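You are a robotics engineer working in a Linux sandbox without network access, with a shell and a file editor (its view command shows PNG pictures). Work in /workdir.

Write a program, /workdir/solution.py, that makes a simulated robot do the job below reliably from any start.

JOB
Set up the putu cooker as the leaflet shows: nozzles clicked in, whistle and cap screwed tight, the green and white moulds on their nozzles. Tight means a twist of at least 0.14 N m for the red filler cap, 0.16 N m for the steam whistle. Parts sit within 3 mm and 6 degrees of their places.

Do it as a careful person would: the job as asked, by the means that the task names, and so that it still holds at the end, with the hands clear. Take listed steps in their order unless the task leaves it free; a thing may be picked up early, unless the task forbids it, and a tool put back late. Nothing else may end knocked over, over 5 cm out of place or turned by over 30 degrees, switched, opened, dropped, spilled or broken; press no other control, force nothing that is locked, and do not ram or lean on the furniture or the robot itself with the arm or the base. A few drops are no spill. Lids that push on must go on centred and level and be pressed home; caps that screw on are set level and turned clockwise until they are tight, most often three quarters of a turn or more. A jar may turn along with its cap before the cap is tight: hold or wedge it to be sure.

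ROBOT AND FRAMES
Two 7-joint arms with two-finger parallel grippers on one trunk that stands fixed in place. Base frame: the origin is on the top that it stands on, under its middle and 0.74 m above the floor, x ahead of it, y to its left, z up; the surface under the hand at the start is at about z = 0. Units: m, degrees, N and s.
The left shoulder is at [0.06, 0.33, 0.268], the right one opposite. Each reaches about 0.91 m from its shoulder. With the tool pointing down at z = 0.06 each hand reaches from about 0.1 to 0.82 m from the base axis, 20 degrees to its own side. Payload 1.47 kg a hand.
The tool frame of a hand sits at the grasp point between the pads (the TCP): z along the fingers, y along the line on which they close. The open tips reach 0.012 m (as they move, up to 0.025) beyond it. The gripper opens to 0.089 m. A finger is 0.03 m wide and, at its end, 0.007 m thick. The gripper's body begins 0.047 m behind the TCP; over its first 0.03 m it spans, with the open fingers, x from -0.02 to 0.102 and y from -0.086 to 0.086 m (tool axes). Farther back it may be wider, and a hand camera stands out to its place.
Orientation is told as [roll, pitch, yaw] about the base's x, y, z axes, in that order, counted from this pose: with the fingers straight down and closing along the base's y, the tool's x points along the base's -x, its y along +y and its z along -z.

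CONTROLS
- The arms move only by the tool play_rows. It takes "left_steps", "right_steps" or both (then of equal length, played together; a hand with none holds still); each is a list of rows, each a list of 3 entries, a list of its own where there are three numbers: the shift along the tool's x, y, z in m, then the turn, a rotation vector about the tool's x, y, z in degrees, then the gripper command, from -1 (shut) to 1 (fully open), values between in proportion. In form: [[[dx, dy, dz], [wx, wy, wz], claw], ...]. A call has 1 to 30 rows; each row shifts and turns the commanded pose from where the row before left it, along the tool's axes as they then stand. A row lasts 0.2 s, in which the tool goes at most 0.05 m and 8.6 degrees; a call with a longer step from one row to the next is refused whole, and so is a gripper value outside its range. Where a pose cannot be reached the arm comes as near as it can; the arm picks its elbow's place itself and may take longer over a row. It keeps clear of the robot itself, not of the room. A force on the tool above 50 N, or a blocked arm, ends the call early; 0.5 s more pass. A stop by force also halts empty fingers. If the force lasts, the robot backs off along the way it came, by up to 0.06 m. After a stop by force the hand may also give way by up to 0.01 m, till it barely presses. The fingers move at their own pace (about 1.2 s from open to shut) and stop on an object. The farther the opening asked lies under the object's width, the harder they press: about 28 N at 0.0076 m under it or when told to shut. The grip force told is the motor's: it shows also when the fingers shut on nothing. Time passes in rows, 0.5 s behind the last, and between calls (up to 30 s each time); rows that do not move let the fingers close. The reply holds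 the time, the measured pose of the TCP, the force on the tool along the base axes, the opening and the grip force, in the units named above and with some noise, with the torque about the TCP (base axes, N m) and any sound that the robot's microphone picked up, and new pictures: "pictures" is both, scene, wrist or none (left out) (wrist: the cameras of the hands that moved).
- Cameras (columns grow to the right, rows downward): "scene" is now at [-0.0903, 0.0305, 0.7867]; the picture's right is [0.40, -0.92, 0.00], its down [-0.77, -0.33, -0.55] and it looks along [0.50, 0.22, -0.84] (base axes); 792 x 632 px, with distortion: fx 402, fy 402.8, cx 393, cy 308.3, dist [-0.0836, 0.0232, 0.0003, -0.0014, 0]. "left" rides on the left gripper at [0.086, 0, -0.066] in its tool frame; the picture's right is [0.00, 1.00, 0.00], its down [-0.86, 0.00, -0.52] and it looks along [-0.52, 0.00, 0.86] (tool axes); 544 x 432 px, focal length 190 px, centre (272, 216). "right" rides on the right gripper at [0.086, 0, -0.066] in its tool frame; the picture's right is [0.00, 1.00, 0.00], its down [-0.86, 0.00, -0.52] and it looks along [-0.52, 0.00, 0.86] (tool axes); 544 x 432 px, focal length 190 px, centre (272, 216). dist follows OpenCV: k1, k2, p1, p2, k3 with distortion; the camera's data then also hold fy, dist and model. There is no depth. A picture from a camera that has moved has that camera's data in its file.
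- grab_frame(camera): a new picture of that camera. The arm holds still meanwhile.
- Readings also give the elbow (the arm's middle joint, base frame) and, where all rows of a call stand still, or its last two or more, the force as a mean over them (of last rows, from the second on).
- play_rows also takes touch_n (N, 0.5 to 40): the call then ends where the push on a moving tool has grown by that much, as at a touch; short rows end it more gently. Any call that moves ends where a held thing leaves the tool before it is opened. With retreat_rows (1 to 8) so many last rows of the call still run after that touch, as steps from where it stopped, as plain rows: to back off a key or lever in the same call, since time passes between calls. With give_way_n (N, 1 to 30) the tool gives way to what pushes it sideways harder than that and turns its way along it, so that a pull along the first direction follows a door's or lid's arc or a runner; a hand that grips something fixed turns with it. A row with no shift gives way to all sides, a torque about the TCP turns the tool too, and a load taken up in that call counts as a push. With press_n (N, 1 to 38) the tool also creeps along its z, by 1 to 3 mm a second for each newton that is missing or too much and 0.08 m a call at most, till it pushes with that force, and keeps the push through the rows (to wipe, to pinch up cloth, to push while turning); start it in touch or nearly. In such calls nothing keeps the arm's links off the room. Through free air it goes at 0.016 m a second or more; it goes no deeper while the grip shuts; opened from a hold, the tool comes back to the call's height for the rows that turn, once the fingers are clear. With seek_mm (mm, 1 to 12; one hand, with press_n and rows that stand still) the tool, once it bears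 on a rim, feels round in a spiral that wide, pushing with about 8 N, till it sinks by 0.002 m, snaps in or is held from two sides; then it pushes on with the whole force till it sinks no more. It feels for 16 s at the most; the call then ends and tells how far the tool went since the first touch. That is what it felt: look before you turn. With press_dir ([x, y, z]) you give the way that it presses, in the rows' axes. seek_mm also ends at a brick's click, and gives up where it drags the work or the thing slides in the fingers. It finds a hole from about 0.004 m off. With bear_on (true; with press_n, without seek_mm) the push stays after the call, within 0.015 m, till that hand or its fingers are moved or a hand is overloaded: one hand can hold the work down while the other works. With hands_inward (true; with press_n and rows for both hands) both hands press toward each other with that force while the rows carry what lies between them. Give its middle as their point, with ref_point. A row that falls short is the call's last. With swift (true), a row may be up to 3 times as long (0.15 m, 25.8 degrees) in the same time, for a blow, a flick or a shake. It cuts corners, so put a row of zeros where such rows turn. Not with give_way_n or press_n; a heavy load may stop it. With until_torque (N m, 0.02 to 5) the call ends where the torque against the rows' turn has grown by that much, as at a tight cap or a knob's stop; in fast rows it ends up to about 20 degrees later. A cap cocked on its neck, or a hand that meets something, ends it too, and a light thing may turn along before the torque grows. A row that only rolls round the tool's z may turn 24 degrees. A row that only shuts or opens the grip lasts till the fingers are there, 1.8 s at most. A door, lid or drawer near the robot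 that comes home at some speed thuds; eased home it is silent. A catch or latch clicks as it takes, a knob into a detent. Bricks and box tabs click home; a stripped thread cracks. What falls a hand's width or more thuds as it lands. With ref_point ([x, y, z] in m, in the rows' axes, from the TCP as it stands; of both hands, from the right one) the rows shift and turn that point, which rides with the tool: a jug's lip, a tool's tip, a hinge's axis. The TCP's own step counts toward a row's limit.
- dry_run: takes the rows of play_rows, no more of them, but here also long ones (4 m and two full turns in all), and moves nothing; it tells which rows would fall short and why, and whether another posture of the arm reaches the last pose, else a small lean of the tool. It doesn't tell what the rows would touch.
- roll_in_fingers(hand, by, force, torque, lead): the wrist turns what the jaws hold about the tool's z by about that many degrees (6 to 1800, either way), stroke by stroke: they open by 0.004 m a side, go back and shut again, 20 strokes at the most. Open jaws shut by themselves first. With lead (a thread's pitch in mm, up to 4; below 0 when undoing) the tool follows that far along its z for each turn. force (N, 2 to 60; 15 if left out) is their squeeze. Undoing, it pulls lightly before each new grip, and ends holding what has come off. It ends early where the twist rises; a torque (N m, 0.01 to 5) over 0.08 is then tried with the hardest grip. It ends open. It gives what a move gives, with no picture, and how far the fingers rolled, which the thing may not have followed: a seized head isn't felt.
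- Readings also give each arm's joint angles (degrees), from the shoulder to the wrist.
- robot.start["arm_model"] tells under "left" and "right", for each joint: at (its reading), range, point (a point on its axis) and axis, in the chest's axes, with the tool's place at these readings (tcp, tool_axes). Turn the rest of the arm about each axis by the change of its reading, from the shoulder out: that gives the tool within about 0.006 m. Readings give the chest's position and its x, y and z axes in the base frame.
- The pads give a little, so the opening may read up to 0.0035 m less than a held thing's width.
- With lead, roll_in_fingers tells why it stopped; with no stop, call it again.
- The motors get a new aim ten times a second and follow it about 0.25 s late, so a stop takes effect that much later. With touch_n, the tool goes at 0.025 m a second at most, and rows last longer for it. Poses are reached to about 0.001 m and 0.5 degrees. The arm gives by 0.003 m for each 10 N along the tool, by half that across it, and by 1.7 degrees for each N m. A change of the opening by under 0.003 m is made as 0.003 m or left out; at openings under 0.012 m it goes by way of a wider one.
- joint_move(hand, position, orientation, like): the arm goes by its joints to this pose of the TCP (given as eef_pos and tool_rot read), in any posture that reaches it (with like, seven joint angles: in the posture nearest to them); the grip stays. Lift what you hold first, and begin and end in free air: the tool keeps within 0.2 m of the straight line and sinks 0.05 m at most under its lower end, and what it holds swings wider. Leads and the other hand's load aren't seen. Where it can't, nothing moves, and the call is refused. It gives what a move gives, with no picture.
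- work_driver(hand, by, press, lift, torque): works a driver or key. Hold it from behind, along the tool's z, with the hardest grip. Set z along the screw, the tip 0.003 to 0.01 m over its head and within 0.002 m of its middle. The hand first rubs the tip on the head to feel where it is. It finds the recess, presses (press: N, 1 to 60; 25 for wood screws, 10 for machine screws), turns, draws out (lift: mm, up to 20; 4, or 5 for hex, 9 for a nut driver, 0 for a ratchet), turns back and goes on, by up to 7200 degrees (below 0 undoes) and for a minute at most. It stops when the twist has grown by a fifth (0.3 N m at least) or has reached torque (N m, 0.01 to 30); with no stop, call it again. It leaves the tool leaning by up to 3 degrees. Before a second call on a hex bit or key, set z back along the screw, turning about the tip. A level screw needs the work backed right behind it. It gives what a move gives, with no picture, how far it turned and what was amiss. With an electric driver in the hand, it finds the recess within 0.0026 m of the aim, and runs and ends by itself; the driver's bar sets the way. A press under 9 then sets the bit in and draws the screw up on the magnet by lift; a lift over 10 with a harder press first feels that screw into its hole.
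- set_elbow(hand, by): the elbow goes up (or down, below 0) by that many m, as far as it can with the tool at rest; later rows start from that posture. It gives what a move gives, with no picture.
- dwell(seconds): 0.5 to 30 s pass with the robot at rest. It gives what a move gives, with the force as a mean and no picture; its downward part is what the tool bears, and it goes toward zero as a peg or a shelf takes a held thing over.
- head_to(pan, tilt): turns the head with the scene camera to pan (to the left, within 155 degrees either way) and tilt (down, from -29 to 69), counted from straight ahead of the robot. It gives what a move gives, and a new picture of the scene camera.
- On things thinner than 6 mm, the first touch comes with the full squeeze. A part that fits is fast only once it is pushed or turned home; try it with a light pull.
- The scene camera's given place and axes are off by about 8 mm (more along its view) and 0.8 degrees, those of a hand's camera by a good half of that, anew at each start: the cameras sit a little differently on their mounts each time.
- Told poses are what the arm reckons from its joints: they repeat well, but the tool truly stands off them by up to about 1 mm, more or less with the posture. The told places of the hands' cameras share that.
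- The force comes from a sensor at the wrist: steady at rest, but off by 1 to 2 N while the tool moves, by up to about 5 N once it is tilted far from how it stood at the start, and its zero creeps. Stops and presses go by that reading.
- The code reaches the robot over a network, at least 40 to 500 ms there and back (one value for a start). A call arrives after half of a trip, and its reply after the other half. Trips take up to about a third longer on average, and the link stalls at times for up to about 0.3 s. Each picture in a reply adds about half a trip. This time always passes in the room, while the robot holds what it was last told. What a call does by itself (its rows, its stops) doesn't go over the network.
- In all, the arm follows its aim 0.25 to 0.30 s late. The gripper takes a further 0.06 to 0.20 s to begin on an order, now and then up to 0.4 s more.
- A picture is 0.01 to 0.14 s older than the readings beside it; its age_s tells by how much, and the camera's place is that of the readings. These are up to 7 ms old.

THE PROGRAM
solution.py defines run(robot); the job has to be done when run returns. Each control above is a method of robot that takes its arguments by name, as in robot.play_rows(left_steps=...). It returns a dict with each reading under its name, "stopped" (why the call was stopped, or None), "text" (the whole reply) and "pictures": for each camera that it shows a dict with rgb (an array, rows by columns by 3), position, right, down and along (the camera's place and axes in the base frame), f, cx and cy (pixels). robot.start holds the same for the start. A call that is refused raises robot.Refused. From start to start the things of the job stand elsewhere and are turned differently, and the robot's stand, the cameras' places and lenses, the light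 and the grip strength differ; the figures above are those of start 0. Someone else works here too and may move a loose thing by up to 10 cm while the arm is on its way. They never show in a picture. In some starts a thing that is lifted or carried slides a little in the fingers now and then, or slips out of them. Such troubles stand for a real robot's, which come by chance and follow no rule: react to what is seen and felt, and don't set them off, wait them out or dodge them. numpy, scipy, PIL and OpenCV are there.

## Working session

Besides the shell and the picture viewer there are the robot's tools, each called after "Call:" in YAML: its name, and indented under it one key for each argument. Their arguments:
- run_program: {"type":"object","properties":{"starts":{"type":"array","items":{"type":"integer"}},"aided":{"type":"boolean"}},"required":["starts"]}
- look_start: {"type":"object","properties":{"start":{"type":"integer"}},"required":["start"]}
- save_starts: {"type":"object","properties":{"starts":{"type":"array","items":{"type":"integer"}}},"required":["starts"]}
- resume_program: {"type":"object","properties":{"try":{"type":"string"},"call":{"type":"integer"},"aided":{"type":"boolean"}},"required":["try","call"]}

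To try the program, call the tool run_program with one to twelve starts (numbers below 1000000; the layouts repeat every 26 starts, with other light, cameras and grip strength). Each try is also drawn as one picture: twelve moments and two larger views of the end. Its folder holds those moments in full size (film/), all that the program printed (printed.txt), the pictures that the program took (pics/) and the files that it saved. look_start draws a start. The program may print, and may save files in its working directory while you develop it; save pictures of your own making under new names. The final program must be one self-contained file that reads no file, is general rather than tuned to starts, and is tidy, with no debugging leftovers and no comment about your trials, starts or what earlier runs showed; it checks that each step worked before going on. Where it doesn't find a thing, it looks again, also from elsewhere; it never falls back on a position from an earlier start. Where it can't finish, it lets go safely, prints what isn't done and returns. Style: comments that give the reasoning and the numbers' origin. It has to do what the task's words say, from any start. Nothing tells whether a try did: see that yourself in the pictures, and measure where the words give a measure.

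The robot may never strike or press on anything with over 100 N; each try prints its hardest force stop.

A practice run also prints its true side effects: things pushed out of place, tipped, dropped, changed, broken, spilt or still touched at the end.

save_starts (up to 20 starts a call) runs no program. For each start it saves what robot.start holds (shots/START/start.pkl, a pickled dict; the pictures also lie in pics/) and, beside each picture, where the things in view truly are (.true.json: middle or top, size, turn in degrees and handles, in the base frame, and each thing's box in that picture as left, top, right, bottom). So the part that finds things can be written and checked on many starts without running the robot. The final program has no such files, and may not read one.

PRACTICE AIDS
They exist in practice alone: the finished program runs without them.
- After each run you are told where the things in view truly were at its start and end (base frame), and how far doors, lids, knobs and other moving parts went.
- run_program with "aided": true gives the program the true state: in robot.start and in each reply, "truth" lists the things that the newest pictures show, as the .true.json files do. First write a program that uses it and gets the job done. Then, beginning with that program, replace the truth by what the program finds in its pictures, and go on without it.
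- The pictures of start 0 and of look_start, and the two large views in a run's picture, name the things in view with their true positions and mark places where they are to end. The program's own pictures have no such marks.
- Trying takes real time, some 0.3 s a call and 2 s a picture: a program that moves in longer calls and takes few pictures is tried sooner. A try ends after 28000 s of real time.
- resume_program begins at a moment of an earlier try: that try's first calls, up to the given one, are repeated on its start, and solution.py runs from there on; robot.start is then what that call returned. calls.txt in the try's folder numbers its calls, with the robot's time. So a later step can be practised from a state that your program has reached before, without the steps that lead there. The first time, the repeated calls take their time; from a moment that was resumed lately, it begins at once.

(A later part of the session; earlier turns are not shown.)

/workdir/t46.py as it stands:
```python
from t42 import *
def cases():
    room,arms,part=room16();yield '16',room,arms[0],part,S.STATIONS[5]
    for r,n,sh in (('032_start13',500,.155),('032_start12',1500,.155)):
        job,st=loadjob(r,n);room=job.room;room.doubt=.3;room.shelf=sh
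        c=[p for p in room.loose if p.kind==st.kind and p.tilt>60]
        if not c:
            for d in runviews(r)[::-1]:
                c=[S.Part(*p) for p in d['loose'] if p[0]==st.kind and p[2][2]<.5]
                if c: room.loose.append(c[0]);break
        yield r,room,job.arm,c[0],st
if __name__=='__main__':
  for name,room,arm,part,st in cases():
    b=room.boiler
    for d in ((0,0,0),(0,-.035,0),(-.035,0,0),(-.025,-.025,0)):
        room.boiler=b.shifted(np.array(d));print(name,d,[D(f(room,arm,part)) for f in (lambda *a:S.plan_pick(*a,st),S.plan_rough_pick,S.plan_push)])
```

```bash
cd /workdir && cat src/i_job.py
```

```text
# ---------------------------------------------------------------- the job

LEAD_MM = {"cap": 3., "whistle": 1.4}       # how far each sinks in a turn
TORQUE = .25        # N m: half as much again as the 0.16 that the job asks for
# The push that sets a part on. A nozzle's stem is tight in its socket; the boiler slides at 5 to 10 N sideways.
PUSH = {"cap": 5, "whistle": 5, "nozzle": 15, "mould": 5}
# Where to try a part that meets the rim, in steps of about its play: twice by sight, then beside
# that. The pads fix its place across the jaws, so most of the tries lie along them.
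PECKS = [np.zeros(2)] + sorted(lattice(range(-4, 5), range(-1, 2)), key=lambda step: math.hypot(step[0], 2.2 * step[1]))
PLAY = {"cap": .0012, "whistle": .001, "nozzle": .0015, "mould": .003}


class Job:
    """The state of the work, and its steps."""

    def __init__(self, robot):
        self.arms = [Arm(robot, hand) for hand in ("left", "right")]
        self.room = Room([arm.chain.shoulder for arm in self.arms])
        self.arm = None                 # the arm at work
        self.grip = self.taken = None   # how it holds its part, and the stance in which it took it
        self.lost = None                # a part that has left the fingers, as it was last held
        self.missed = []                # the parts that it has tried to take since it last took one
        self.fast = []                  # the stations whose part has been tightened or pressed home
        self.slid = False               # whether the boiler has been slid aside
        # The head looks at the middle of the work. Till the shelves are seen, keep to 0.15 beyond that.
        head = robot.start["pictures"]["scene"]
        eye, along = np.array(head["position"]), np.array(head["along"])
        self.middle = self.last_seen = eye - along * eye[2] / along[2]
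        self.room.back = self.middle[0] + .15

    def look(self, *where, **how):
        return look(self.room, self.arm, *where, **how)

    def use(self, *points):
        """Work with the arm that reaches all of these points best; the other one gets out of its way.

        An arm works at ease up to 0.6 from its shoulder and from 0.3 beyond the other's; then
        there is no cause to change.
        """
        def strain(pair):
            own, other = ([math.dist(p[:2], arm.chain.shoulder[:2]) for p in points] for arm in pair)
            return max(0, max(own) - .6, 2 * (.3 - min(other))) - .03 * (pair[0] is self.arm)

        arm, idle = min(self.arms, self.arms[::-1], key=strain)
        if arm is not self.arm:
            park(self.room, idle)
            self.arm = arm
        if self.room.boiler and not arm.calibrated:
            self.calibrate()

    # ------------------------------------------------------------ finding things

    def calibrate(self):
        """Calibrate the hand camera on the boiler. False if that can't be seen where it was thought to be."""
        views = self.look(self.room.boiler.p + .1 * UP, .16, 5)
        found = calibrate(views, self.room.boiler, self.room.fitted) if len(views) >= 3 else None
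        if found:
            (self.arm.mount, self.room.boiler), self.arm.calibrated = found, True
        return bool(found)

    def overview(self, offsets):
        """Views from 0.45 away of places along the top; each takes in about 0.4 to all sides."""
        return [view for dy in offsets for view in self.look(self.middle + [0, dy, 0], .45, 2)]

    def find_boiler(self, views=()):
        """Find the boiler wherever it is."""
        before = self.room.boiler
        for offsets in ((), (0,), (.3, -.3)):
            views = [*views, *self.overview(offsets)]
            for self.room.boiler in boiler_guesses(views, self.room.fitted)[:2]:
                if self.calibrate():
                    return
            self.room.boiler = before
        raise Setback("the boiler isn't to be seen")

    def survey(self):
        """Find the boiler, the shelves, the board, the tray and, roughly, the parts."""
        room = self.room
        self.use(self.middle)
        views = self.overview((.22, -.22))
        room.board = find_board(views, self.middle, .45, range(0, 180, 3))
        if room.board:
            room.back, room.shelf = find_shelf(views, room.board) or (room.back, None)
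        self.find_boiler(views)
        for view in views:
            view.mount(self.arm.mount)
        notice(room, views, self.middle, np.array([.3, .6]))
        room.tray = find_tray(room.loose)
        if room.board:
            views = self.look(room.board.p, .28, 4)
            room.board = find_board(views, room.board.p, .02, room.board.yaw + np.arange(-4, 4.1, .5)) or room.board
            notice(room, views, room.board.p, .22)
        return True

    def track(self, views):
        """Bring the boiler's pose up to date from these views, or else seek it. False if it had to be sought."""
        pose = track_boiler(views, self.room.boiler, self.room.fitted, self.arm.held)
        if pose:
            self.room.boiler = pose
        elif not self.calibrate():
            self.find_boiler()
        return bool(pose)

    def search(self, wanted):
        """Look over the top, first where a part was last seen, till the test wanted() holds."""
        room = self.room
        places = lattice([room.back - .14, room.back - .40], room.boiler.p[1] + np.linspace(-.6, .6, 5), [0])
        places = sorted(places, key=lambda place: np.linalg.norm(place - self.last_seen))
        for place in [self.last_seen * [1, 1, 0]] + places:
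            self.use(place)
            notice(room, self.look(place + room.ground(place) * UP, .28, 4), place, .2)
            if wanted():
                return
        raise Setback("it isn't to be seen anywhere on the top")

    def find(self, station):
        """A loose part for the station, just seen from close by; and those views."""
        room, unseen = self.room, []

        def candidates():
            return [part for part in room.loose
                    if part.kind == station.kind and part.dough in (station.dough, "") and part not in unseen]

        def trouble(part):
            """First any that is in the way on the lid; then those that are surely right, stand up, and are near."""
            return (3 * (part.centre[2] < LID_Z) + 2 * (part.dough != station.dough) + .4 * (part.tilt > 60)
                    + math.dist(part.foot, room.boiler.p) + room.doubt * room.dice.random() / 2)

        if self.lost:
            # Even if there is another one to go on with, this one may lie in the way.
            count, self.last_seen, self.lost = len(candidates()), self.lost.centre, None
            self.search(lambda: len(candidates()) > count)
        for _ in range(4):
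            if not candidates():
                self.search(candidates)
            part = min(candidates(), key=trouble)
            self.use(part.foot, station.moved(room.boiler).foot)
            self.last_seen = part.centre
            views = self.look(part.centre, .2 if part.kind == "mould" else .16, 3, 30)
            if part.kind == "mould" and part.tilt > 45:
                # Only its ends tell which is the top, and which dough it holds.
                views += [view for end in (-1, 1) for view in self.look(part.centre, .2, 1, face=end * part.axis)]
            seen = [other for other in notice(room, views, part.centre, .13) if other.name == station.name]
            nearest = min(seen, key=lambda other: math.dist(other.centre, part.centre), default=None)
            if nearest and math.dist(nearest.centre, part.centre) < .03:
                return nearest, views
            unseen.append(part)
        raise Setback("it doesn't stay in sight")

    # ------------------------------------------------------------ taking and putting down

    def pick_up(self, station):
        """Take a part for the station. One that is hard to get at, or was missed twice, is brought out first."""
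        part, views = self.find(station)
        room, arm = self.room, self.arm
        misses = sum(map(part.same, self.missed)) % 4
        self.missed.append(part)
        plan = (misses < 2 and plan_pick(room, arm, part, station)) or (misses < 3 and plan_rough_pick(room, arm, part))
        if not plan:
            return self.push_clear(part)
        grip, stance = plan
        self.come_over(stance, grip.width + SPARE)
        # The last look comes as late as can be: someone may have moved the part meanwhile.
        view = arm.view()
        fit, score, _ = refit(room, part, views + [view])
        still_there = agreement(fit, view, room.hidden(view, fit.centre, fit.kind, fit))
        if score < .4 or (still_there is not None and still_there < .4):
            raise Setback("it is no longer where it was")
        pose = aligned(stance.pose, grip.held, fit)
        self.go_in(pose)
        arm.grip(0)
        if not (.01 if grip.rough else grip.width - .003) < arm.width < grip.width + .003:
            self.let_go(grip.width, -RUN_UP * pose.R[:, 2])
            raise Setback("the fingers didn't close on it as they should")
        self.grip, self.taken = replace(grip, width=arm.width) if grip.rough else grip, Stance(pose, arm.joints)
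        arm.held, arm.heard, self.missed = grip.held, "", []
        room.forget(part)
        self.carry(arm.aim.shifted(-RUN_UP * pose.R[:, 2] if grip.rough else .05 * UP), .01)

    def push_clear(self, part):
        """Push a part out of a place where the fingers can't get round it, with too little force to move the boiler."""
        room, arm = self.room, self.arm
        plan = plan_push(room, arm, part)
        if not plan:
            return self.slide_boiler(part)
        stance, way = plan
        self.come_over(stance, SPARE)
        self.go_in(stance.pose)
        arm.shift(way, .005, touch_n=4)
        room.forget(part)
        room.loose.append(part.centred(np.append((arm.pose.p + .02 * unit(way))[:2], part.centre[2]), part.axis))
        arm.shift(-RUN_UP * stance.pose.R[:, 2], .015)

    def slide_boiler(self, part):
        """As the last resort, and only once, make room round a part by sliding the boiler aside."""
        room, arm = self.room, self.arm
        plan = room.doubt and not self.slid and plan_slide(room, arm, part)
        if not plan:
            raise Setback("there is no way to get at it")
        stance, way = plan
        self.come_over(stance, SLIDE_OPENING)
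        self.go_in(stance.pose)
        arm.shift((SLIDE_GAP + SLIDE) * way, .003, touch_n=15)
        room.boiler = room.boiler.shifted(max((arm.pose.p - stance.pose.p) @ way - SLIDE_GAP, 0) * way)
        self.slid, self.missed = True, []
        arm.shift(-SLIDE_GAP * way)
        arm.shift(-RUN_UP * stance.pose.R[:, 2], .015)
        self.track(self.look(room.boiler.p + .1 * UP, .2, 2))

    def come_over(self, stance, opening):
        """Bring the fingers to where they can go straight in."""
        self.arm.grip(opening)
        travel(self.room, self.arm, stance.posture(self.arm.chain, -RUN_UP * stance.pose.R[:, 2]))

    def go_in(self, pose):
        """Go to a pose round a part, feeling for anything in the way."""
        arm = self.arm
        start = pose.shifted(-RUN_UP * pose.R[:, 2])
        # The force reads 1 to 2 N off in motion; a stop from that doesn't come twice.
        if not (arm.line(start) and (arm.line(pose, .005, touch_n=3) or arm.line(pose, .002, touch_n=4))):
            arm.line(start)
            raise Setback("the fingers met something")

    def let_go(self, width, way=.06 * UP):
        self.arm.grip(width + SPARE)
        self.arm.held = None
        self.arm.shift(way, .015)

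    def holding(self):
        """Whether the part is still between the fingers. If they hold it by another place, it has to be put down."""
        arm = self.arm
        if arm.held and (abs(arm.width - self.grip.width) > .004 or "left the tool" in (arm.stopped or "")):
            arm.settle()
            if arm.width < .002:
                self.lost, arm.held = arm.held.moved(arm.pose), None
            else:
                self.grip = replace(self.grip, width=arm.width, rough=True)
        return bool(arm.held)

    def carry(self, target, step, **options):
        """Go straight with the part in hand. False if the move was stopped."""
        arrived = self.arm.line(target, step, **options)
        if not self.holding():
            raise Setback("it slipped out of the fingers")
        return arrived

    def deliver(self, station, by_sight=True):
        """Take the part in hand to its station, or put it down where it can be taken better."""
        room, arm = self.room, self.arm
        if self.grip.rough:
            return self.lay_aside()
        grip = replace(self.grip, held=arm.held)
        cost, fitting, relay = plan_places(room, arm, [grip], arm.held.moved(arm.pose), station)
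        if not np.isfinite(cost[0]):
            return self.lay_aside()
        if cost[0] < fitting.least[0]:
            return self.put_down(relay.stance(0))
        height = RIM_Z[station.kind] + .03 - REST_Z[station.kind]
        travel(room, arm, fitting.stance(0).posture(arm.chain, height * UP))
        if self.sight() or not by_sight:
            return self.set_on(station)
        self.track(self.look(room.boiler.p + .1 * UP, .2, 2))
        return self.deliver(station, by_sight=False)

    def lay_aside(self):
        """Put down what is in the hand as it lay when it was taken."""
        if self.holding():
            self.put_down(plan_rough_place(self.room, self.arm, self.grip, self.taken))
        return True

    def put_down(self, stance):
        arm = self.arm
        travel(self.room, arm, stance.posture(arm.chain, .04 * UP))
        self.carry(stance.pose.shifted(-.008 * UP), .003, touch_n=3)
        part = arm.held.moved(arm.pose)
        self.let_go(self.grip.width)
        self.room.loose.append(part)

    # ------------------------------------------------------------ fitting

    def sight(self, foot_z=None):
        """Measure the part in the hand and the boiler in one picture, so that the camera's errors cancel.

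        One view tells little about the part's height, so that is taken from a touch if there was
        one. False if the boiler's marks don't show where they were.
        """
        arm = self.arm
        view, part = arm.view(), arm.held.moved(arm.pose)
        hidden = self.room.hidden(view, part.centre, part.kind)
        fit = fit_held(part.at_height(foot_z or part.foot[2]), view, hidden, height_known=bool(foot_z))
        arm.held = fit.moved(arm.pose.inverse())
        return self.confirm_boiler(view)

    def confirm_boiler(self, view):
        """Refine the boiler's pose from a view in which the hand hides much of it. False if it isn't borne out."""
        pose, counts = fit_boiler([view], self.room.boiler, self.room.fitted, self.arm.held)
        near = len(counts) >= 2 and sum(counts) >= 50 and math.dist(pose.p, self.room.boiler.p) < .003
        if near:
            self.room.boiler = pose
        return near

    def foot_z(self):
        return self.arm.held.moved(self.arm.pose).foot[2]

    def set_on(self, station):
        """Lower the part onto its station; where it meets the rim, lift it and try beside.

        It is on once it is half way down from the rim. It may have slid down in the fingers, so it
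        also counts if it gets most of that way beyond where an earlier try ended.
        """
        room, arm, kind = self.room, self.arm, station.kind
        rim, rest = RIM_Z[kind], REST_Z[kind]
        enough = (rim + rest) / 2
        for count, peck in enumerate(PECKS):
            part = station.at_height(rest).moved(room.boiler)
            home = aligned(arm.aim, arm.held, part).shifted(level_axes(arm.aim)[:, :2] @ peck * PLAY[kind])
            if self.grip.rough or room.clearance(home.p[None], home.R[None], arm.width, without=part)[0] < 0:
                self.carry(arm.aim.shifted(.03 * UP), .01)
                raise Setback("as it now sits in the fingers, the hand has no room")
            self.carry(home.shifted((max(self.foot_z(), rim + .006) - rest) * UP), .003)
            if self.carry(home.shifted(-.006 * UP), .004, touch_n=3):
                break       # it has met nothing, so it must have turned in the fingers
            if self.foot_z() > rest + .001:
                self.carry(home.shifted(-.006 * UP), .001, touch_n=PUSH[kind])
            if self.foot_z() < enough:
                room.fitted.append(station.at_height(rest))
                return self.let_go(self.grip.width)
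            if count == 0:
                self.sight(rim if abs(self.foot_z() - rim) < .003 else None)
            enough = max(enough, min(self.foot_z(), rim + .008) - .7 * (rim - rest))
            # High enough to come free even if it has slid, and is in after all.
            self.carry(arm.aim.shifted((rim - rest) * UP), .004)
        else:
            if kind == "cap":
                # Its outline doesn't tell which way up it is, and it may have turned over in a fall.
                arm.held = arm.held.centred(arm.held.centre, -arm.held.axis)
        self.carry(arm.aim.shifted(.03 * UP), .01)
        self.grip = replace(self.grip, rough=True)
        raise Setback("it doesn't go onto its station")

    def inspect(self, station):
        """The height of the part on a station. If it is not there, or stands askew, it counts as loose again."""
        room = self.room
        believed = next(part for part in room.fitted if part.same(station))
        self.use(station.moved(room.boiler).foot)
        views = self.look(believed.moved(room.boiler).centre, .17, 2, 30)
        if not self.track(views):
            raise Setback("the boiler didn't show where it was")
        part = believed.moved(room.boiler)
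        hidden = [room.hidden(view, part.centre, part.kind, part) for view in views]
        fit = fit_part(part, views, hidden, slack=(.002, .002, .02, 0, 0, 0))
        dough = dough_at(fit, views, hidden) if part.kind == "mould" else ""
        room.fitted.remove(believed)
        stands = (support(fit, views, hidden)[0] > .4 and math.dist(fit.foot[:2], part.foot[:2]) < .004
                  and dough in (part.dough, ""))
        if not (stands or station in self.fast):
            self.last_seen = part.centre
            room.loose.append(replace(part, dough=dough))
            raise Setback("it doesn't stand on its station")
        room.fitted.append(station.at_height(fit.foot[2]) if stands else believed)
        if not stands:
            self.fast.remove(station)
            raise Setback("it doesn't show on its station")
        return fit.foot[2]

    def screw_down(self, station, height):
        """Turn the cap or the whistle clockwise till it is tight, in strokes for which the hand has room.

        Binding can end a stroke too, so a stop counts only if a new grip can't turn it on by more
        than the give of the pads and the wrist, which is some 25 degrees.
        """
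        room, arm, kind, grip = self.room, self.arm, station.kind, FASTENING[station.kind]
        stance = plan_strokes(room, arm, grip, station.at_height(height).moved(room.boiler))
        self.come_over(stance, grip.width + SPARE)
        self.confirm_boiler(arm.view())
        start = aligned(stance.pose, grip.held, station.at_height(height).moved(room.boiler))
        self.go_in(start)
        stops = 0
        # The whistle, with the finer thread, takes a little over three turns.
        for _ in range(5 * 360 // STROKE):
            rolled, twisted = arm.roll(by=STROKE, force=30, torque=TORQUE, lead=LEAD_MM[kind])
            stops = twisted * (1 + stops * (rolled < 35))
            if stops == 2 or (arm.stopped and not twisted):
                break
            height = max(height - LEAD_MM[kind] / 1000 * rolled / 360, SEAT_Z[kind])
            arm.line(aligned(start, grip.held, station.at_height(height).moved(room.boiler)))
        why = arm.stopped
        self.let_go(grip.width, RUN_UP * UP)
        room.fitted[-1] = station.at_height(height)
        if stops < 2:
            raise Setback(f"it didn't get tight ({why})")
        self.fast.append(station)

    def press_home(self, station, height):
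        """Press a nozzle harder and harder till it clicks, with the fingertips flat on its flange.

        That also sets it level; between the pads it would follow any side load and end askew.
        """
        room, arm, grip = self.room, self.arm, FASTENING["nozzle"]
        options = Options(room, arm, [grip], [station.moved(room.boiler)], True)
        if not np.isfinite(options.least[0]):
            raise Setback("there is no way to press it")
        self.come_over(options.stance(0), grip.width)
        self.confirm_boiler(arm.view())
        home = aligned(options.stance(0).pose, grip.held, station.moved(room.boiler))
        self.go_in(home.shifted((height + .004 - SEAT_Z["nozzle"]) * UP))
        # The push grows by 3 to 6 N for each mm that the aim lies too deep; most nozzles click at 22 to 30 N.
        for force, depth in ((20, .007), (30, .007), (39, .02)):
            arm.line(home.shifted(-depth * UP), .001, touch_n=force)
            # Until it clicks it stands 3 mm higher or more; a click that was heard allows for more doubt.
            proud = grip.held.moved(arm.pose).foot[2] - SEAT_Z["nozzle"]
            clicked = "snap" in arm.heard and proud < .003
            if clicked:
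                break
        arm.shift(RUN_UP * UP, .015)
        if not (clicked or abs(proud) < .002):
            raise Setback("it didn't click home")
        room.fitted[-1] = station
        self.fast.append(station)

    def advance(self, station):
        """Take the next step for a station. True once its part is seen to be home."""
        if self.holding():
            self.deliver(station)
        elif not any(part.same(station) for part in self.room.fitted):
            self.pick_up(station)
        else:
            height = self.inspect(station)
            if height < station.foot[2] + .002 and (station in self.fast or station.kind == "mould"):
                self.room.fitted[-1] = station
                return True
            self.fast = [other for other in self.fast if other is not station]
            if station.kind in LEAD_MM:
                self.screw_down(station, height)
            elif station.kind == "nozzle":
                self.press_home(station, height)
            else:
                self.room.loose.append(self.room.fitted.pop().moved(self.room.boiler))
        return False

    def withdraw(self):
        park(self.room, self.arm or self.arms[0])
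        return True

    def persist(self, what, step, patience):
        """Repeat a step till it returns True, a little differently after each setback; patience limits those.

        A refused call, or a fit that breaks down on an odd picture, is a setback like any other.
        After every fourth one the camera is calibrated anew.
        """
        self.room.doubt = setbacks = 0
        for _ in range(3 * patience):
            try:
                if step():
                    return True
            except (Setback, self.arms[0].robot.Refused, ValueError, cv2.error) as setback:
                print(f"{what}: {setback}")
                setbacks += 1
                self.room.doubt = min(.3 * setbacks, 1.5)
                if setbacks == patience:
                    break
                if setbacks % 4 == 0 and self.arm:
                    self.arm.calibrated = False
        return False

    def install(self, station):
        """Work at a station till its part is home. That takes four steps if all goes well."""
        if self.persist(station.name, lambda: self.advance(station), 12):
            return True
        self.persist("laying it aside", self.lay_aside, 3)
        return False


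def run(robot):
    job, done = Job(robot), dict.fromkeys(STATIONS, False)
    nozzles, moulds = STATIONS[2:6], STATIONS[6:]
    if job.persist("looking round", job.survey, 3):
        for station in STATIONS[:6]:
            done[station] = job.install(station)
        # The moulds only stand on their nozzles, so a second round makes sure that they still do.
        for nozzle, mould in 2 * list(zip(nozzles, moulds)):
            done[mould] = done[nozzle] and job.install(mould)
    job.persist("withdrawing", job.withdraw, 3)
    for station in STATIONS:
        if not done[station]:
            print(f"not done: the {station.name} at {station.foot[:2]} from the boiler's middle")
```

```bash
cd /workdir && cat src/a_head.py && cat src/g_survey.py
```

```text
"""Set up the putu cooker as its leaflet shows.

The leaflet's order is: filler cap, steam whistle, four nozzles, four moulds.
Every part is a turned body, so one method serves for all of them: match its
outline in several pictures of a hand camera, search for a grasp that the arm
can reach without touching anything, and carry it to its station on the boiler.
A part that lies so that it cannot be fitted from above is first put down in a
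better pose and taken anew.

Lengths are in m, angles in degrees and forces in N. The sizes of the parts were
measured in pictures of the calibrated hand cameras and by touch.
"""
import math
from copy import copy
from dataclasses import dataclass, replace
from functools import lru_cache
from itertools import combinations, product

import cv2
import numpy as np
from scipy.ndimage import map_coordinates
from scipy.optimize import least_squares
from scipy.spatial import cKDTree
from scipy.spatial.transform import Rotation

# ---------------------------------------------------------------- the things

# Outlines as (radius, height over the foot), from the foot up.
PROFILES = {
    "cap": np.array([(.0183, 0), (.0183, .0163)]),
    "whistle": np.array([(.0130, 0), (.0130, .0134), (.0076, .0135), (.0076, .0570), (.0054, .0598)]),
    "nozzle": np.array([(.0040, 0), (.0042, .0130), (.0198, .0135), (.0198, .0153), (.0114, .0157),
                        (.0112, .0281), (.0052, .0376)]),
    "mould": np.array([(.0177, 0), (.0179, .0706)]),
    "stud": np.array([(.0038, 0), (.0038, .011), (.0030, .012)]),
    "socket": np.array([(.0095, 0), (.0095, .0128)]),
    "neck": np.array([(.0145, 0), (.0145, .0117)]),
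    "peg": np.array([(.011, 0), (.011, .014)]),      # the wooden holders on the board
}
# Radius of the opening in the top, or of the dough.
TOP_DISC = {"nozzle": .0022, "mould": .0134, "socket": .0056, "neck": .0113}
COLOURS = {"cap": "red", "whistle": "yellow", "nozzle": "yellow", "mould": "yellow", "stud": "yellow"}

# The boiler's frame has x towards the end with the stud and the neck, and y
# towards the stud's row, as in the leaflet's view from above.
NECK, STUD = (.072, -.042), (.072, .0452)
SOCKETS = [(-.072, .040), (0., .040), (-.072, -.040), (0., -.040)]
SOCKET_DOUGH = ["white", "green", "green", "white"]
BOILER_HALF = (.131, .085)      # with the handles
LID_HALF = (.108, .085)
LID_Z, STUD_FOOT_Z = .087, .0914
# Height of each part's foot once it is home.
SEAT_Z = {"cap": .0855, "whistle": .0914, "nozzle": .087, "mould": .103}
# The same where it would stand on the rim of its station, and where it rests over or in it,
# not yet turned or pressed home.
RIM_Z = {"cap": .0987, "whistle": .1034, "nozzle": .0998, "mould": .1246}
REST_Z = {"cap": .093, "whistle": .095, "nozzle": .092, "mould": .103}

BOARD_HALF, BOARD_Z = (.125, .145), .010
PEGS = list(product((-.040, .040), (-.085, -.015)))     # in the board's frame
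TRAY_HALF, TRAY_Z, TRAY_RIM_Z = (.085, .085), .005, .014
SHELF_Z, FURNITURE_Z = .15, .27         # a shelf's top; the boxes on it, and the leaflet
LEAFLET_BAY, LEAFLET_LEAN = .5, 36      # the room for it between the shelves, and how far it leans back

UP = np.array([0., 0., 1.])
TOOL_DOWN = np.diag([-1., 1., -1.])     # the tool's axes at orientation [0, 0, 0]
HAND_CAMERA = np.array([.086, 0, -.066])


class Setback(Exception):
    """A step did not work out; the hand is safe, and the step may be tried again."""


# ---------------------------------------------------------------- geometry

def unit(v):
    return v / (np.linalg.norm(v, axis=-1, keepdims=True) + 1e-12)


def turn(axis, degrees):
    return Rotation.from_rotvec(np.multiply(axis, math.radians(degrees))).as_matrix()


def angle_between(a, b):
    return math.degrees(math.acos(np.clip(np.dot(a, b), -1, 1)))


def direction(tilt, azimuth):
    """The unit vector that leans by tilt from the vertical towards azimuth."""
    t, a = math.radians(tilt), math.radians(azimuth)
    return np.array([math.sin(t) * math.cos(a), math.sin(t) * math.sin(a), math.cos(t)])


def frame_about(axis):
    """Axes (as columns) whose z is the given one."""
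    x = unit(np.cross([0., 1., 0.] if abs(axis[1]) < .9 else [1., 0., 0.], axis))
    return np.column_stack([x, np.cross(axis, x), axis])


def circle(radius, height, count):
    t = np.linspace(0, 2 * np.pi, count, endpoint=False)
    return np.column_stack([radius * np.cos(t), radius * np.sin(t), np.full(count, height)])


def lattice(*axes):
    return np.stack(np.meshgrid(*axes, indexing="ij"), -1).reshape(-1, len(axes))


@dataclass(frozen=True, eq=False)
class Pose:
    """A frame: its origin, and its axes as columns."""
    p: np.ndarray
    R: np.ndarray

    def __matmul__(self, other):
        return Pose(self.apply(other.p), self.R @ other.R)

    def apply(self, points):
        return np.asarray(points) @ self.R.T + self.p

    def inverse(self):
        return Pose(-self.p @ self.R, self.R.T)

    def shifted(self, by):
        return Pose(self.p + by, self.R)

    @property
    def yaw(self):
        return math.degrees(math.atan2(self.R[1, 0], self.R[0, 0]))

    def rpy(self):
        return Rotation.from_matrix(self.R @ TOOL_DOWN).as_euler("xyz", degrees=True)


def flat_pose(x, y, yaw):
    return Pose(np.array([x, y, 0.]), turn(UP, yaw))


def level_axes(tool):
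    """Level axes along the pads and across them, and the vertical, as columns."""
    jaws = unit(tool.R[:, 1] * [1, 1, 0])
    return np.column_stack([np.cross(jaws, UP), jaws, UP])


@dataclass(frozen=True, eq=False)
class Part:
    """A turned part: the middle of its foot, and its axis from foot to top."""
    kind: str
    foot: np.ndarray
    axis: np.ndarray
    dough: str = ""

    @property
    def profile(self):
        return PROFILES[self.kind]

    @property
    def height(self):
        return self.profile[-1, 1]

    @property
    def centre(self):
        return self.foot + self.axis * self.height / 2

    @property
    def top(self):
        return self.foot + self.axis * self.height

    @property
    def tilt(self):
        return angle_between(self.axis, UP)

    @property
    def pose(self):
        return Pose(self.foot, frame_about(self.axis))

    @property
    def name(self):
        return f"{self.dough} {self.kind}".strip()

    def centred(self, centre, axis):
        return replace(self, foot=centre - axis * self.height / 2, axis=axis)

    def at_height(self, z):
        return replace(self, foot=np.append(self.foot[:2], z))

    def moved(self, pose):
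        return replace(self, foot=pose.apply(self.foot), axis=pose.R @ self.axis)

    def rings(self, count=24):
        """Points round each corner of the profile: (corner, point, xyz)."""
        return self.pose.apply([circle(r, h, count) for r, h in self.profile])

    def cloud(self, spacing=.006):
        """Points on the surface."""
        cuts = np.vstack([np.linspace(a, b, int(np.linalg.norm(b - a) / spacing) + 1, endpoint=False)
                          for a, b in zip(self.profile, self.profile[1:])] + [self.profile[-1]])
        return self.pose.apply(np.vstack([circle(r, h, max(6, int(6.6 * r / spacing))) for r, h in cuts]))

    def encloses(self, point):
        x, y, z = self.pose.inverse().apply(point)
        return math.hypot(x, y) < np.interp(z, self.profile[:, 1], self.profile[:, 0], left=0, right=0)

    def same(self, other):
        """Whether the other is this part, measured another time."""
        return other is not None and other.kind == self.kind and np.linalg.norm(other.centre - self.centre) < .012


def upright(kind, xy, z, dough=""):
    return Part(kind, np.array([xy[0], xy[1], z]), UP, dough)


# In the boiler's frame: what stands on the bare lid, and the parts at home in the leaflet's order.
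FITTINGS = ([upright("neck", NECK, LID_Z), upright("stud", STUD, STUD_FOOT_Z)]
            + [upright("socket", xy, LID_Z) for xy in SOCKETS])
STATIONS = ([upright("cap", NECK, SEAT_Z["cap"]), upright("whistle", STUD, SEAT_Z["whistle"])]
            + [upright("nozzle", xy, SEAT_Z["nozzle"]) for xy in SOCKETS]
            + [upright("mould", xy, SEAT_Z["mould"], dough) for xy, dough in zip(SOCKETS, SOCKET_DOUGH)])


# ---------------------------------------------------------------- the gripper's shape

def tip_depth(width):
    """How far the fingertips reach beyond the TCP at this opening.

    The fingers ride on links 0.055 long; this gives the stated 0.012 when open
    and 0.025 at the most.
    """
    return math.sqrt(.055 ** 2 - (width / 2 - .009) ** 2) - .030


def finger_blocks(width):
    """Both fingers as convex blocks of eight corners each, in the tool frame."""
    tip, pad = tip_depth(width), width / 2
    # Cuts across a finger from its tip back: (z, inner y, outer y, half width).
    cuts = [(tip, pad, pad + .007, .015), (tip - .020, pad, pad + .010, .015),
            (tip - .038, pad, pad + .020, .016), (tip - .062, pad + .010, pad + .042, .018)]
    return [np.array([(sx * half, side * y, z) for z, inner, outer, half in pair
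                      for y in (inner, outer) for sx in (-1, 1)])
            for side in (-1, 1) for pair in zip(cuts, cuts[1:])]


# ---------------------------------------------------------------- finding the board and the parts

def flattened(views, images, xs, ys, z):
    """The mean of the views' images on the level z, and how many views show each cell."""
    seen = [view.rectified(image, xs, ys, z) for view, image in zip(views, images)]
    count = sum(known.astype(np.float32) for _, known in seen)
    return sum(values * known for values, known in seen) / np.maximum(count, 1), count


def find_board(views, centre, reach, yaws):
    """The pose of the wooden rectangle with no wood round it, or None."""
    xs, ys = grid_about(centre, reach + .2)
    wood, _ = flattened(views, [view.wood for view in views], xs, ys, BOARD_Z)
    inner = np.round(np.multiply(BOARD_HALF, 2 / CELL)).astype(int)[::-1] | 1
    outer, best = inner + 20, (.45, None)
    for yaw in yaws:
        # Resample so that the board's axes run along the rows and columns.
        R, middle = turn(UP, yaw)[:2, :2], (np.array(wood.shape) - 1) / 2
        warp = np.column_stack([R[::-1, ::-1], (middle - R @ middle)[::-1]])
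        turned = cv2.warpAffine(wood, warp, wood.shape[::-1], flags=cv2.INTER_LINEAR | cv2.WARP_INVERSE_MAP)
        within, around = (cv2.boxFilter(turned, -1, tuple(size), normalize=False) for size in (inner, outer))
        score = within / inner.prod() - (around - within) / (outer.prod() - inner.prod())
        cell = np.unravel_index(score.argmax(), score.shape)
        if score[cell] > best[0]:
            best = score[cell], flat_pose(*([xs[0], ys[0]] + (R @ (cell - middle) + middle) * CELL), yaw)
    if best[1] is None:
        return None

    def paleness(board):
        """The pegs are paler than the board, and stand on one half of it."""
        rims = board.apply(np.vstack([circle(.008, PROFILES["peg"][-1, 1] + BOARD_Z, 12) + [*xy, 0] for xy in PEGS]))
        return sum((sample(view.grey, view.project(rims)) * view.shows(rims)).sum()
                   / max(view.shows(rims).sum(), 1) for view in views)

    return max(best[1], best[1] @ flat_pose(0, 0, 180), key=paleness)


def find_shelf(views, board):
    """An x that lies 12 mm before the shelf behind the board, and a y 5 mm to the right of it; or None.

    Laid flat, wood that stands higher shows farther from the camera, so the nearest wood behind
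    the board is the foot of the shelf.
    """
    xs, ys = grid_about(board.p + [.35, -.05, 0], (.2, .4))
    wood, _ = flattened(views, [view.wood for view in views], xs, ys, 0)
    off_board = Block(board, BOARD_HALF, BOARD_Z).distance(lattice(xs, ys, [0])).reshape(wood.shape) > .025
    solid = cv2.morphologyEx(((wood > .45) & off_board).astype(np.uint8), cv2.MORPH_OPEN, np.ones((5, 5), np.uint8))
    rows = np.flatnonzero(solid.any(1))
    return (xs[rows[0]] - .012, ys[solid[rows[0]:rows[0] + 20].any(0)][0] - .005) if len(rows) else None


def find_tray(parts):
    """The tray's pose from the moulds, which stand in it in a square 0.08 wide; None if they don't."""
    feet = np.array([part.foot[:2] for part in parts if part.kind == "mould" and part.tilt < 10]).reshape(-1, 2)
    for a, b in combinations(feet, 2):
        if abs(math.dist(a, b) - .08 * math.sqrt(2)) < .008:
            return flat_pose(*(a + b) / 2, math.degrees(math.atan2(*(b - a)[::-1])) + 45)
    return None


def dough_at(part, views, hidden):
    """The colour of the dough that the views show at the mould's top; "" if they show none there."""
    disc = part.pose.apply(np.vstack([circle(r, part.height, 12) for r in (.003, .006, .009)]))
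    votes = {"": .4}
    for view, mask in zip(views, hidden):
        if unit(view.camera.p - part.top) @ part.axis > .35 and view.shows(disc, mask).all():
            uv = view.project(disc)
            green = sample(view.green, uv)
            # White dough is about as bright as the top; the mould's open foot is dark or yellow.
            bright = ramp(sample(view.grey, uv) / np.median(view.grey), .6, .9)
            white = bright * (1 - sample(view.brass, uv)) * (1 - green)
            for name, share in (("green", green.mean()), ("white", white.mean())):
                votes[name] = max(votes.get(name, 0), share)
    return max(votes, key=votes.get)


def finished(room, part, views, hidden):
    """A fitted part set exactly upright if it nearly is, with its dough; and its support.

    A part that would float or be sunk into what it lies on has no support.
    """
    score = support(part, views, hidden)[0]
    if part.kind == "mould":
        ends = [part, part.centred(part.centre, -part.axis)]
        ends = [replace(end, dough=dough_at(end, views, hidden)) for end in ends]
        part = max(ends, key=lambda end: (bool(end.dough), end.axis[2] > .5))
        part = replace(part, dough=part.dough or ends[0].dough)
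    if part.tilt < 10:
        level = fit_part(part.centred(part.centre, UP), views, hidden, (3, 2), slack=(.02,) * 3 + (0,) * 3)
        level_score = support(level, views, hidden)[0]
        if level_score > score - .08:
            part, score = level, level_score
    points = part.rings(8)
    gap = np.min([points[..., 2]] + [block.distance(points) for block in room.supports()])
    return part, score if -.008 < gap < .02 else 0.


def refit(room, part, views):
    """A known part, fitted anew; its support and the number of views that show its place."""
    hidden = [room.hidden(view, part.centre, part.kind, part) for view in views]
    count = support(part, views, hidden)[1]
    if count < 2:
        return part, 0., count
    fit, score = finished(room, fit_part(part, views, hidden), views, hidden)
    return replace(fit, dough=fit.dough or part.dough), score, count


def colour_spots(room, views, centre, reach):
    """Places at which all views show a part's colour that no known part explains: (score, point, colour)."""
    xs, ys = (values[::2] for values in grid_about(centre, reach))
    known = [part for part in room.loose + room.pegs() + room.on_boiler() if part.kind not in ("socket", "neck")]
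    free = [1 - view.cover(known) for view in views]
    ground = np.zeros(len(xs) * len(ys))
    for block in room.supports():
        ground[block.distance(lattice(xs, ys, [0])) < 0] = block.height
    spots = []
    for colour, height in product(("red", "yellow"), (.010, .020, .032)):
        points = np.column_stack([lattice(xs, ys), ground + height])
        total = count = 0
        for view, unexplained in zip(views, free):
            image = view.red if colour == "red" else np.maximum(view.brass, view.bamboo)
            shown = view.shows(points, 1 - unexplained)
            total, count = total + sample(image, view.project(points)) * shown, count + shown
        score = np.where((count >= 2) & (points[:, 0] < room.back + .02), total / np.maximum(count + .3, 1), 0)
        score = cv2.blur(score.reshape(len(xs), len(ys)).astype(np.float32), (3, 3))
        peak = ((score >= grown(score, 3)) & (score > .5)).ravel()
        spots += [(value, point, colour) for value, point in zip(score.ravel()[peak], points[peak])]
    return sorted(spots, key=lambda spot: -spot[0])


def identify(room, views, point, colour):
    """The part that best explains a spot of colour, and its support."""
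    views = sorted((v for v in views if v.shows(point[None])[0]), key=lambda v: -v.scale(point))[:4]
    ground, best = room.ground(point), (None, 0.)
    for kind in (kind for kind in SEAT_Z if COLOURS[kind] == colour):
        hidden = [room.hidden(view, point, kind) for view in views]
        levels = ground + np.arange(.014 if kind == "mould" else .004, .043, .003)
        part, _ = match_part(kind, views, hidden, point, .024 if kind == "mould" else .018, levels)
        best = max(best, finished(room, part, views, hidden), key=lambda entry: entry[1])
    return best


def notice(room, views, centre, reach):
    """Bring the list of loose parts up to date within reach of a place. Returns those seen there now."""
    def refit_all(least):
        seen = []
        for part in [p for p in room.loose if (np.abs(p.centre - centre)[:2] < reach).all()]:
            fit, score, count = refit(room, part, views)
            if count >= 2:
                room.loose.remove(part)
            if score > least:
                room.loose.append(fit)
                seen.append(fit)
        return seen

    refit_all(.55)
    tried = []
    for _ in range(16):
        spots = [spot for spot in colour_spots(room, views, centre, reach)
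                 if all(np.linalg.norm((spot[1] - point)[:2]) > .015 for point in tried)]
        if not spots:
            break
        tried.append(spots[0][1])
        part, score = identify(room, views, *spots[0][1:])
        if score > .35 and all(np.linalg.norm(part.centre - other.centre) > .015 for other in room.loose):
            # A piece of it may have passed for a smaller part before.
            room.loose = [other for other in room.loose if not part.encloses(other.centre)] + [part]
    # Parts that hide each other fit better now that all of them are known.
    return refit_all(.45)
```

```bash
cd /workdir && cat dev.py t50.py t47.py ed.py; cat src/e_arm.py
```

```text
import pickle,json,glob,types,sys,time,cv2,numpy as np
from mont import mont
np.set_printoptions(precision=4,suppress=True,linewidth=170)
S=types.ModuleType('S');sys.modules['S']=S
exec(compile(''.join(open(f).read() for f in sorted(glob.glob('/workdir/src/*.py'))),'S','exec'),S.__dict__)
from scipy.spatial.transform import Rotation as Rot
def toolpose(d,h): return S.Pose(np.array(d[h+'_eef_pos']),Rot.from_euler('xyz',d[h+'_tool_rot'],degrees=True).as_matrix()@S.TOOL_DOWN)
def start(s): return pickle.load(open(f'/workdir/shots/{s}/start.pkl','rb'))
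def truths(s):
    th={}
    for c in ['scene','left','right']:
        for t in json.load(open(f'/workdir/shots/{s}/pics/000_{c}.true.json'))['things']: th[(t['name'],tuple(t['centre']))]=t
    return list(th.values())
def bgr(v): return np.clip(v.rgb[:,:,::-1],0,255).astype(np.uint8).copy()
def overlay(v,parts,at=None,size=200,zoom=3,hid=None):
    im=cv2.resize(bgr(v),None,fx=zoom,fy=zoom,interpolation=cv2.INTER_CUBIC)
    for p in parts:
        m=v.silhouette(p,np.full(2,-(zoom-1)/2/zoom),im.shape[:2],zoom);cv2.drawContours(im,cv2.findContours(m,0,1)[0],-1,(255,255,0),1)
    m=cv2.resize(v.hidden if hid is None else hid,None,fx=zoom,fy=zoom,interpolation=0);cv2.drawContours(im,cv2.findContours(m,1,1)[0],-1,(255,0,255),1)
    if at is None: return im
    c=(v.project(at)*zoom).astype(int);return S.cut(im,c-size//2,(size,size),0)
STARTS=[1,2,3,5,7,8,10,14]
def data(s): return pickle.load(open(f'/workdir/data/D{s}.pkl','rb'))
def view(d,m=np.zeros(6)): return S.View(d['pic'],m,S.Pose(d['p'],d['R']),d['w'])
def alltruth(D):
    th={}
    for d in D:
        for t in d['truth']: th[(t['name'],tuple(np.round(t['centre'],2)))]=t
    return list(th.values())
def one(D,n): return [t for t in alltruth(D) if t['name']==n][0]

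def _part(t): return None if t is None else S.Part(*t)
def _pose(t): return None if t is None else S.Pose(*t)
def rundir(r): return glob.glob(f'/workdir/runs/{r}*')[0]
def runviews(r): return pickle.load(open(rundir(r)+'/views.pkl','rb'))
def rview(r,d):
    f=pics(r)[d['k']-1][:-4];j=json.load(open(f+'.json'))
    j['rgb']=cv2.imread(f+'.png')[:,:,::-1];return S.View(j,d['mount'],S.Pose(*d['pose']),d['w'])
def rroom(d):
    room=S.Room([np.array([.06,.33,.268]),np.array([.06,-.33,.268])]);room.boiler=_pose(d['boiler']);room.board=_pose(d['board']);room.back=d['back']
    room.loose=[_part(p) for p in d['loose']];room.fitted=[_part(p) for p in d['fitted']];return room
def pics(r): return sorted((f for f in glob.glob(rundir(r)+'/pics/*.png') if '/000_' not in f),key=lambda f:int(f.split('/')[-1].split('_')[0]))
import io
def snaps(r): return pickle.load(open(rundir(r)+'/snaps.pkl','rb'))
def loadjob(r,n):
    sn=[s for s in snaps(r) if s[0]<=n][-1]
    class U(pickle.Unpickler):
        def persistent_load(s,k): return S.STATIONS[k] if isinstance(k,int) else None if k=='robot' else getattr(S,k)
    return U(io.BytesIO(sn[2])).load(),S.STATIONS[sn[1]]
def plan_img(room,extra=(),centre=(.3,.2),span=.5,size=700):
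    im=np.full((size,size,3),255,np.uint8);k=size/2/span
    px=lambda P:np.round(np.stack([size/2-(np.asarray(P)[...,1]-centre[1])*k,size/2-(np.asarray(P)[...,0]-centre[0])*k],-1)).astype(np.int32)
    for b in room.blocks()+([S.Block(room.tray,S.TRAY_HALF,0)] if room.tray else []):
        if b.radius: cv2.circle(im,tuple(map(int,px(b.base.p))),int(b.radius*k),(90,90,90),1)
        else: cv2.polylines(im,[cv2.convexHull(px(b.corners()))],True,(90,90,90),1)
    for p in room.loose+room.pegs()+room.on_boiler():
        for q in px(p.cloud(.002)): cv2.circle(im,tuple(map(int,q)),0,{'cap':(0,0,255),'peg':(120,160,200),'mould':(0,160,0)}.get(p.kind,(0,140,200)))
    for P,c in extra: cv2.polylines(im,[cv2.convexHull(px(P))],True,c,1)
    return im
_lj=loadjob
def loadjob(r,n):
    job,st=_lj(r,n);new=S.Room([a.chain.shoulder for a in job.arms]);room=job.room;room.robot,room.guards=new.robot,new.guards
    room.parked=[S.Block(S.flat_pose(*a.chain.shoulder[:2],0),(0,0),.6,.13) for a in job.arms if a is not job.arm]
    return job,st
from dev import *
job,st=loadjob('039_start55',130);room,arm=job.room,job.arm
grip=S.replace(job.grip,held=arm.held)
cost,fitting,relay=S.plan_places(room,arm,[grip],arm.held.moved(arm.pose),st);s=relay.stance(0);print(cost,s.joints.round(),s.pose.p,np.sort(relay.cost.ravel())[:4])
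for h in (.01,.02,.03,.04,.05,.06): print(h,arm.chain.solve(s.pose.shifted(h*S.UP).p[None],s.pose.R,s.joints).round())
print(arm.chain.low,arm.chain.high)
from t46 import *
for name,room,arm,part,st in cases():
    pl=S.plan_slide(room,arm,part)
    print(name,room.boiler.p.round(3),round(room.boiler.yaw),part.centre.round(3),D(pl), None if pl is None else pl[0].pose.p.round(3))
    if pl:
        room.boiler=room.boiler.shifted(S.SLIDE*pl[1])
        for k in range(3): print('   ',[D(f(room,arm,part)) for f in (lambda *a:S.plan_pick(*a,st),S.plan_rough_pick,S.plan_push)])
def sub(f,a,b):
    f='/workdir/src/'+f;s=open(f).read();assert s.count(a)==1,(f,s.count(a),a);open(f,'w').write(s.replace(a,b))
def block(f,start,end,new):
    f='/workdir/src/'+f;s=open(f).read();i=s.index(start);j=s.index(end,i) if end else len(s);open(f,'w').write(s[:i]+new+s[j:])


# ---------------------------------------------------------------- the arms

class Chain:
    """An arm's kinematics from robot.start["arm_model"], for many postures at once."""

    def __init__(self, start, hand):
        model = start["arm_model"][hand]
        chest = Pose(np.array(start["chest position"]), np.array(start["chest axes"]).T)
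        self.rest = np.array(model["at"])
        self.low, self.high = np.array(model["range"]).T
        self.points = chest.apply(model["point"])
        self.axes = unit(np.array(model["axis"]) @ chest.R.T)
        tool_axes = Rotation.from_matrix(np.transpose(model["tool_axes"])).as_matrix()
        self.tool = chest @ Pose(np.array(model["tcp"]), tool_axes)
        self.shoulder = self.points[0]

    def forward(self, joints):
        """For rows of joint angles: the TCP, the tool's axes, and each joint's point and axis."""
        R, shift = np.tile(np.eye(3), (len(joints), 1, 1)), np.zeros((len(joints), 3))
        points, axes = [], []
        for point, axis, angle in zip(self.points, self.axes, np.radians(joints - self.rest).T):
            points.append(R @ point + shift)
            axes.append(R @ axis)
            R = R @ Rotation.from_rotvec(np.outer(angle, axis)).as_matrix()
            shift = points[-1] - R @ point
        return R @ self.tool.p + shift, R @ self.tool.R, np.stack(points, 1), np.stack(axes, 1)

    def pose(self, joints):
        p, R = self.forward(joints[None])[:2]
        return Pose(p[0], R[0])

    def raised(self, joints, height):
        """The tool down, about 0.3 out and at this height (0.25 to 0.37); turned as these joints are."""
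        bend = (.37 - height) * 180
        if abs(joints[4]) > 120 and joints[5] < 0:
            return np.array([joints[0], -35, joints[2], 128 + bend / 2, joints[4], -80 + bend / 2, joints[6]])
        return np.array([joints[0], -35, 0, 124 + bend, 0, 91 - bend, joints[6]])

    def seeds(self, p, R, flipped):
        """Postures from which to solve for rows of tool poses.

        Within 0.23 of its shoulder the arm can point the tool down only with the forearm rolled
        over. That roll ends at 175 degrees, so the elbow then swings aside a little.
        """
        wrist = p - .25 * R[:, :, 2] - self.shoulder
        joints = np.tile([-48., -28, 33, 159, -158, -46, 0] if flipped else [0., -35, 0, 124, 0, 91, 0], (len(p), 1))
        joints[:, 0] += np.degrees(np.arctan2(wrist[:, 1], wrist[:, 0])) * self.axes[0, 2]
        now = self.forward(joints)[1]
        roll = np.arctan2((R[:, :, 0] * now[:, :, 1]).sum(1), (R[:, :, 0] * now[:, :, 0]).sum(1))
        joints[:, 6] = np.degrees(roll) * np.sign(self.axes[6] @ self.tool.R[:, 2])
        return joints

    def solve(self, p, R, seeds):
        """Joint angles for rows of tool poses, near the seeds and with their third joint; NaN where there are none.

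        Damped Newton steps; a turn of 1 rad counts as 0.25 m. The angles keep 3 degrees from
        their stops, so that the arm can still make small corrections.
        """
        joints, R = np.array(np.broadcast_to(seeds, (len(p), 7))), np.broadcast_to(R, (len(p), 3, 3))
        free, left = [0, 1, 3, 4, 5, 6], np.flatnonzero(np.isfinite(joints[:, 0]))
        for _ in range(40):
            if not len(left):
                break
            tcp, now, points, axes = self.forward(joints[left])
            twist = Rotation.from_matrix(R[left] @ now.transpose(0, 2, 1)).as_rotvec()
            error = np.hstack([p[left] - tcp, .25 * twist])
            rates = np.concatenate([np.cross(axes, tcp[:, None] - points), .25 * axes], 2)[:, free]
            step = np.degrees(np.linalg.solve(rates @ rates.transpose(0, 2, 1) + 1e-4 * np.eye(6),
                                              rates @ error[..., None])[..., 0])
            joints[np.ix_(left, free)] += step * np.minimum(1, 20 / (np.abs(step).max(1, keepdims=True) + 1e-9))
            left = left[np.linalg.norm(error, axis=1) > 2e-4]
        joints[left] = np.nan
        joints[:, [0, 6]] = (joints[:, [0, 6]] + 180) % 360 - 180
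        joints[~((joints > self.low + 3) & (joints < self.high - 3)).all(1)] = np.nan
        return joints

    def follow(self, joints, p, R):
        """The same for the ends of short straight moves from these postures; NaN where a joint would jump."""
        ends = self.solve(p, R, joints)
        ends[~(np.abs(ends - joints) < 60).all(-1)] = np.nan
        return ends


def grip_command(width):
    return float(np.clip(width / .0445 - 1, -1, 1))


class Arm:
    """One arm with its gripper and camera.

    Rows count from the commanded pose, which the readings don't give, so it is kept here as aim.
    """

    def __init__(self, robot, hand):
        self.robot, self.hand = robot, hand
        self.chain = Chain(robot.start, hand)
        self.mount, self.calibrated = np.zeros(6), False
        self.held = None        # the part between the fingers, in the tool frame
        self.heard = ""         # the sounds since this was last cleared
        self.note(robot.start)
        self.aim, self.opening = self.pose, self.width

    def note(self, reply):
        def reading(name):
            return np.array(reply[f"{self.hand}_{name}"], float)

        turned = Rotation.from_euler("xyz", reading("tool_rot"), degrees=True).as_matrix()
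        self.pose = Pose(reading("eef_pos"), turned @ TOOL_DOWN)
        self.joints, self.force = reading("joint angles"), reading("ft_force")
        self.width = float(reading("gripper_width"))
        self.stopped = reply.get("stopped") or ("out of reach" if "out of reach" in reply.get("text", "") else None)
        self.heard += str(reply.get("heard", ""))

    def rows(self, target, step, swing=8.):
        """Rows from the aim straight to target, each at most step long and swing degrees."""
        twist = Rotation.from_matrix(self.aim.R.T @ target.R).as_rotvec(degrees=True)
        way = target.p - self.aim.p
        count = max(1, math.ceil(np.linalg.norm(way) / step), math.ceil(np.linalg.norm(twist) / swing))
        axes = [self.aim.R @ Rotation.from_rotvec(twist * k / count, degrees=True).as_matrix() for k in range(count)]
        return [[(way @ R / count).tolist(), (twist / count).tolist(), grip_command(self.opening)] for R in axes]

    def line(self, target, step=.025, **options):
        """Go straight to target. False if the move was stopped on its way."""
        rows = self.rows(target, step)
        for first in range(0, len(rows), 30):
            self.note(self.robot.play_rows(**{f"{self.hand}_steps": rows[first:first + 30]}, **options))
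            if self.stopped:
                self.aim = self.pose
                # With an empty hand, that only means that the fingers have come off what they touched.
                return not self.held and "left the tool" in self.stopped and self.line(target, step, **options)
        self.aim = target
        return True

    def shift(self, by, step=.025, **options):
        return self.line(self.aim.shifted(by), step, **options)

    def grip(self, opening):
        """Open or shut the fingers; the row lasts till they are there."""
        self.opening = opening
        self.line(self.aim)

    def swing(self, joints, halvings=3):
        """Go by the joints to this posture. False if the move was stopped on its way.

        With a part in the hand the robot may refuse a long swing, and yet take it in halves.
        An eighth of a swing is as good as straight.
        """
        target = self.chain.pose(joints)
        try:
            self.note(self.robot.joint_move(hand=self.hand, position=target.p.tolist(),
                                            orientation=target.rpy().tolist(), like=joints.tolist()))
        except self.robot.Refused:
            if not halvings:
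                return self.line(target)
            return all(self.swing(leg, halvings - 1) for leg in ((self.joints + joints) / 2, joints))
        self.aim = self.pose if self.stopped else target
        return not self.stopped

    def roll(self, **options):
        """Turn what is between the fingers about the tool's z: how far, and whether the twist rose to its limit."""
        reply = self.robot.roll_in_fingers(hand=self.hand, **options)
        self.note(reply)
        self.aim, self.opening = self.pose, self.width
        return reply.get("fingers rolled", 0), "torque asked for" in (self.stopped or "")

    def settle(self):
        """Give the fingers the time they take to shut, if what they held is gone."""
        self.note(self.robot.dwell(seconds=1.5))

    def view(self):
        picture = self.robot.grab_frame(camera=self.hand)["pictures"][self.hand]
        return View(picture, self.mount, self.pose, self.width)
```

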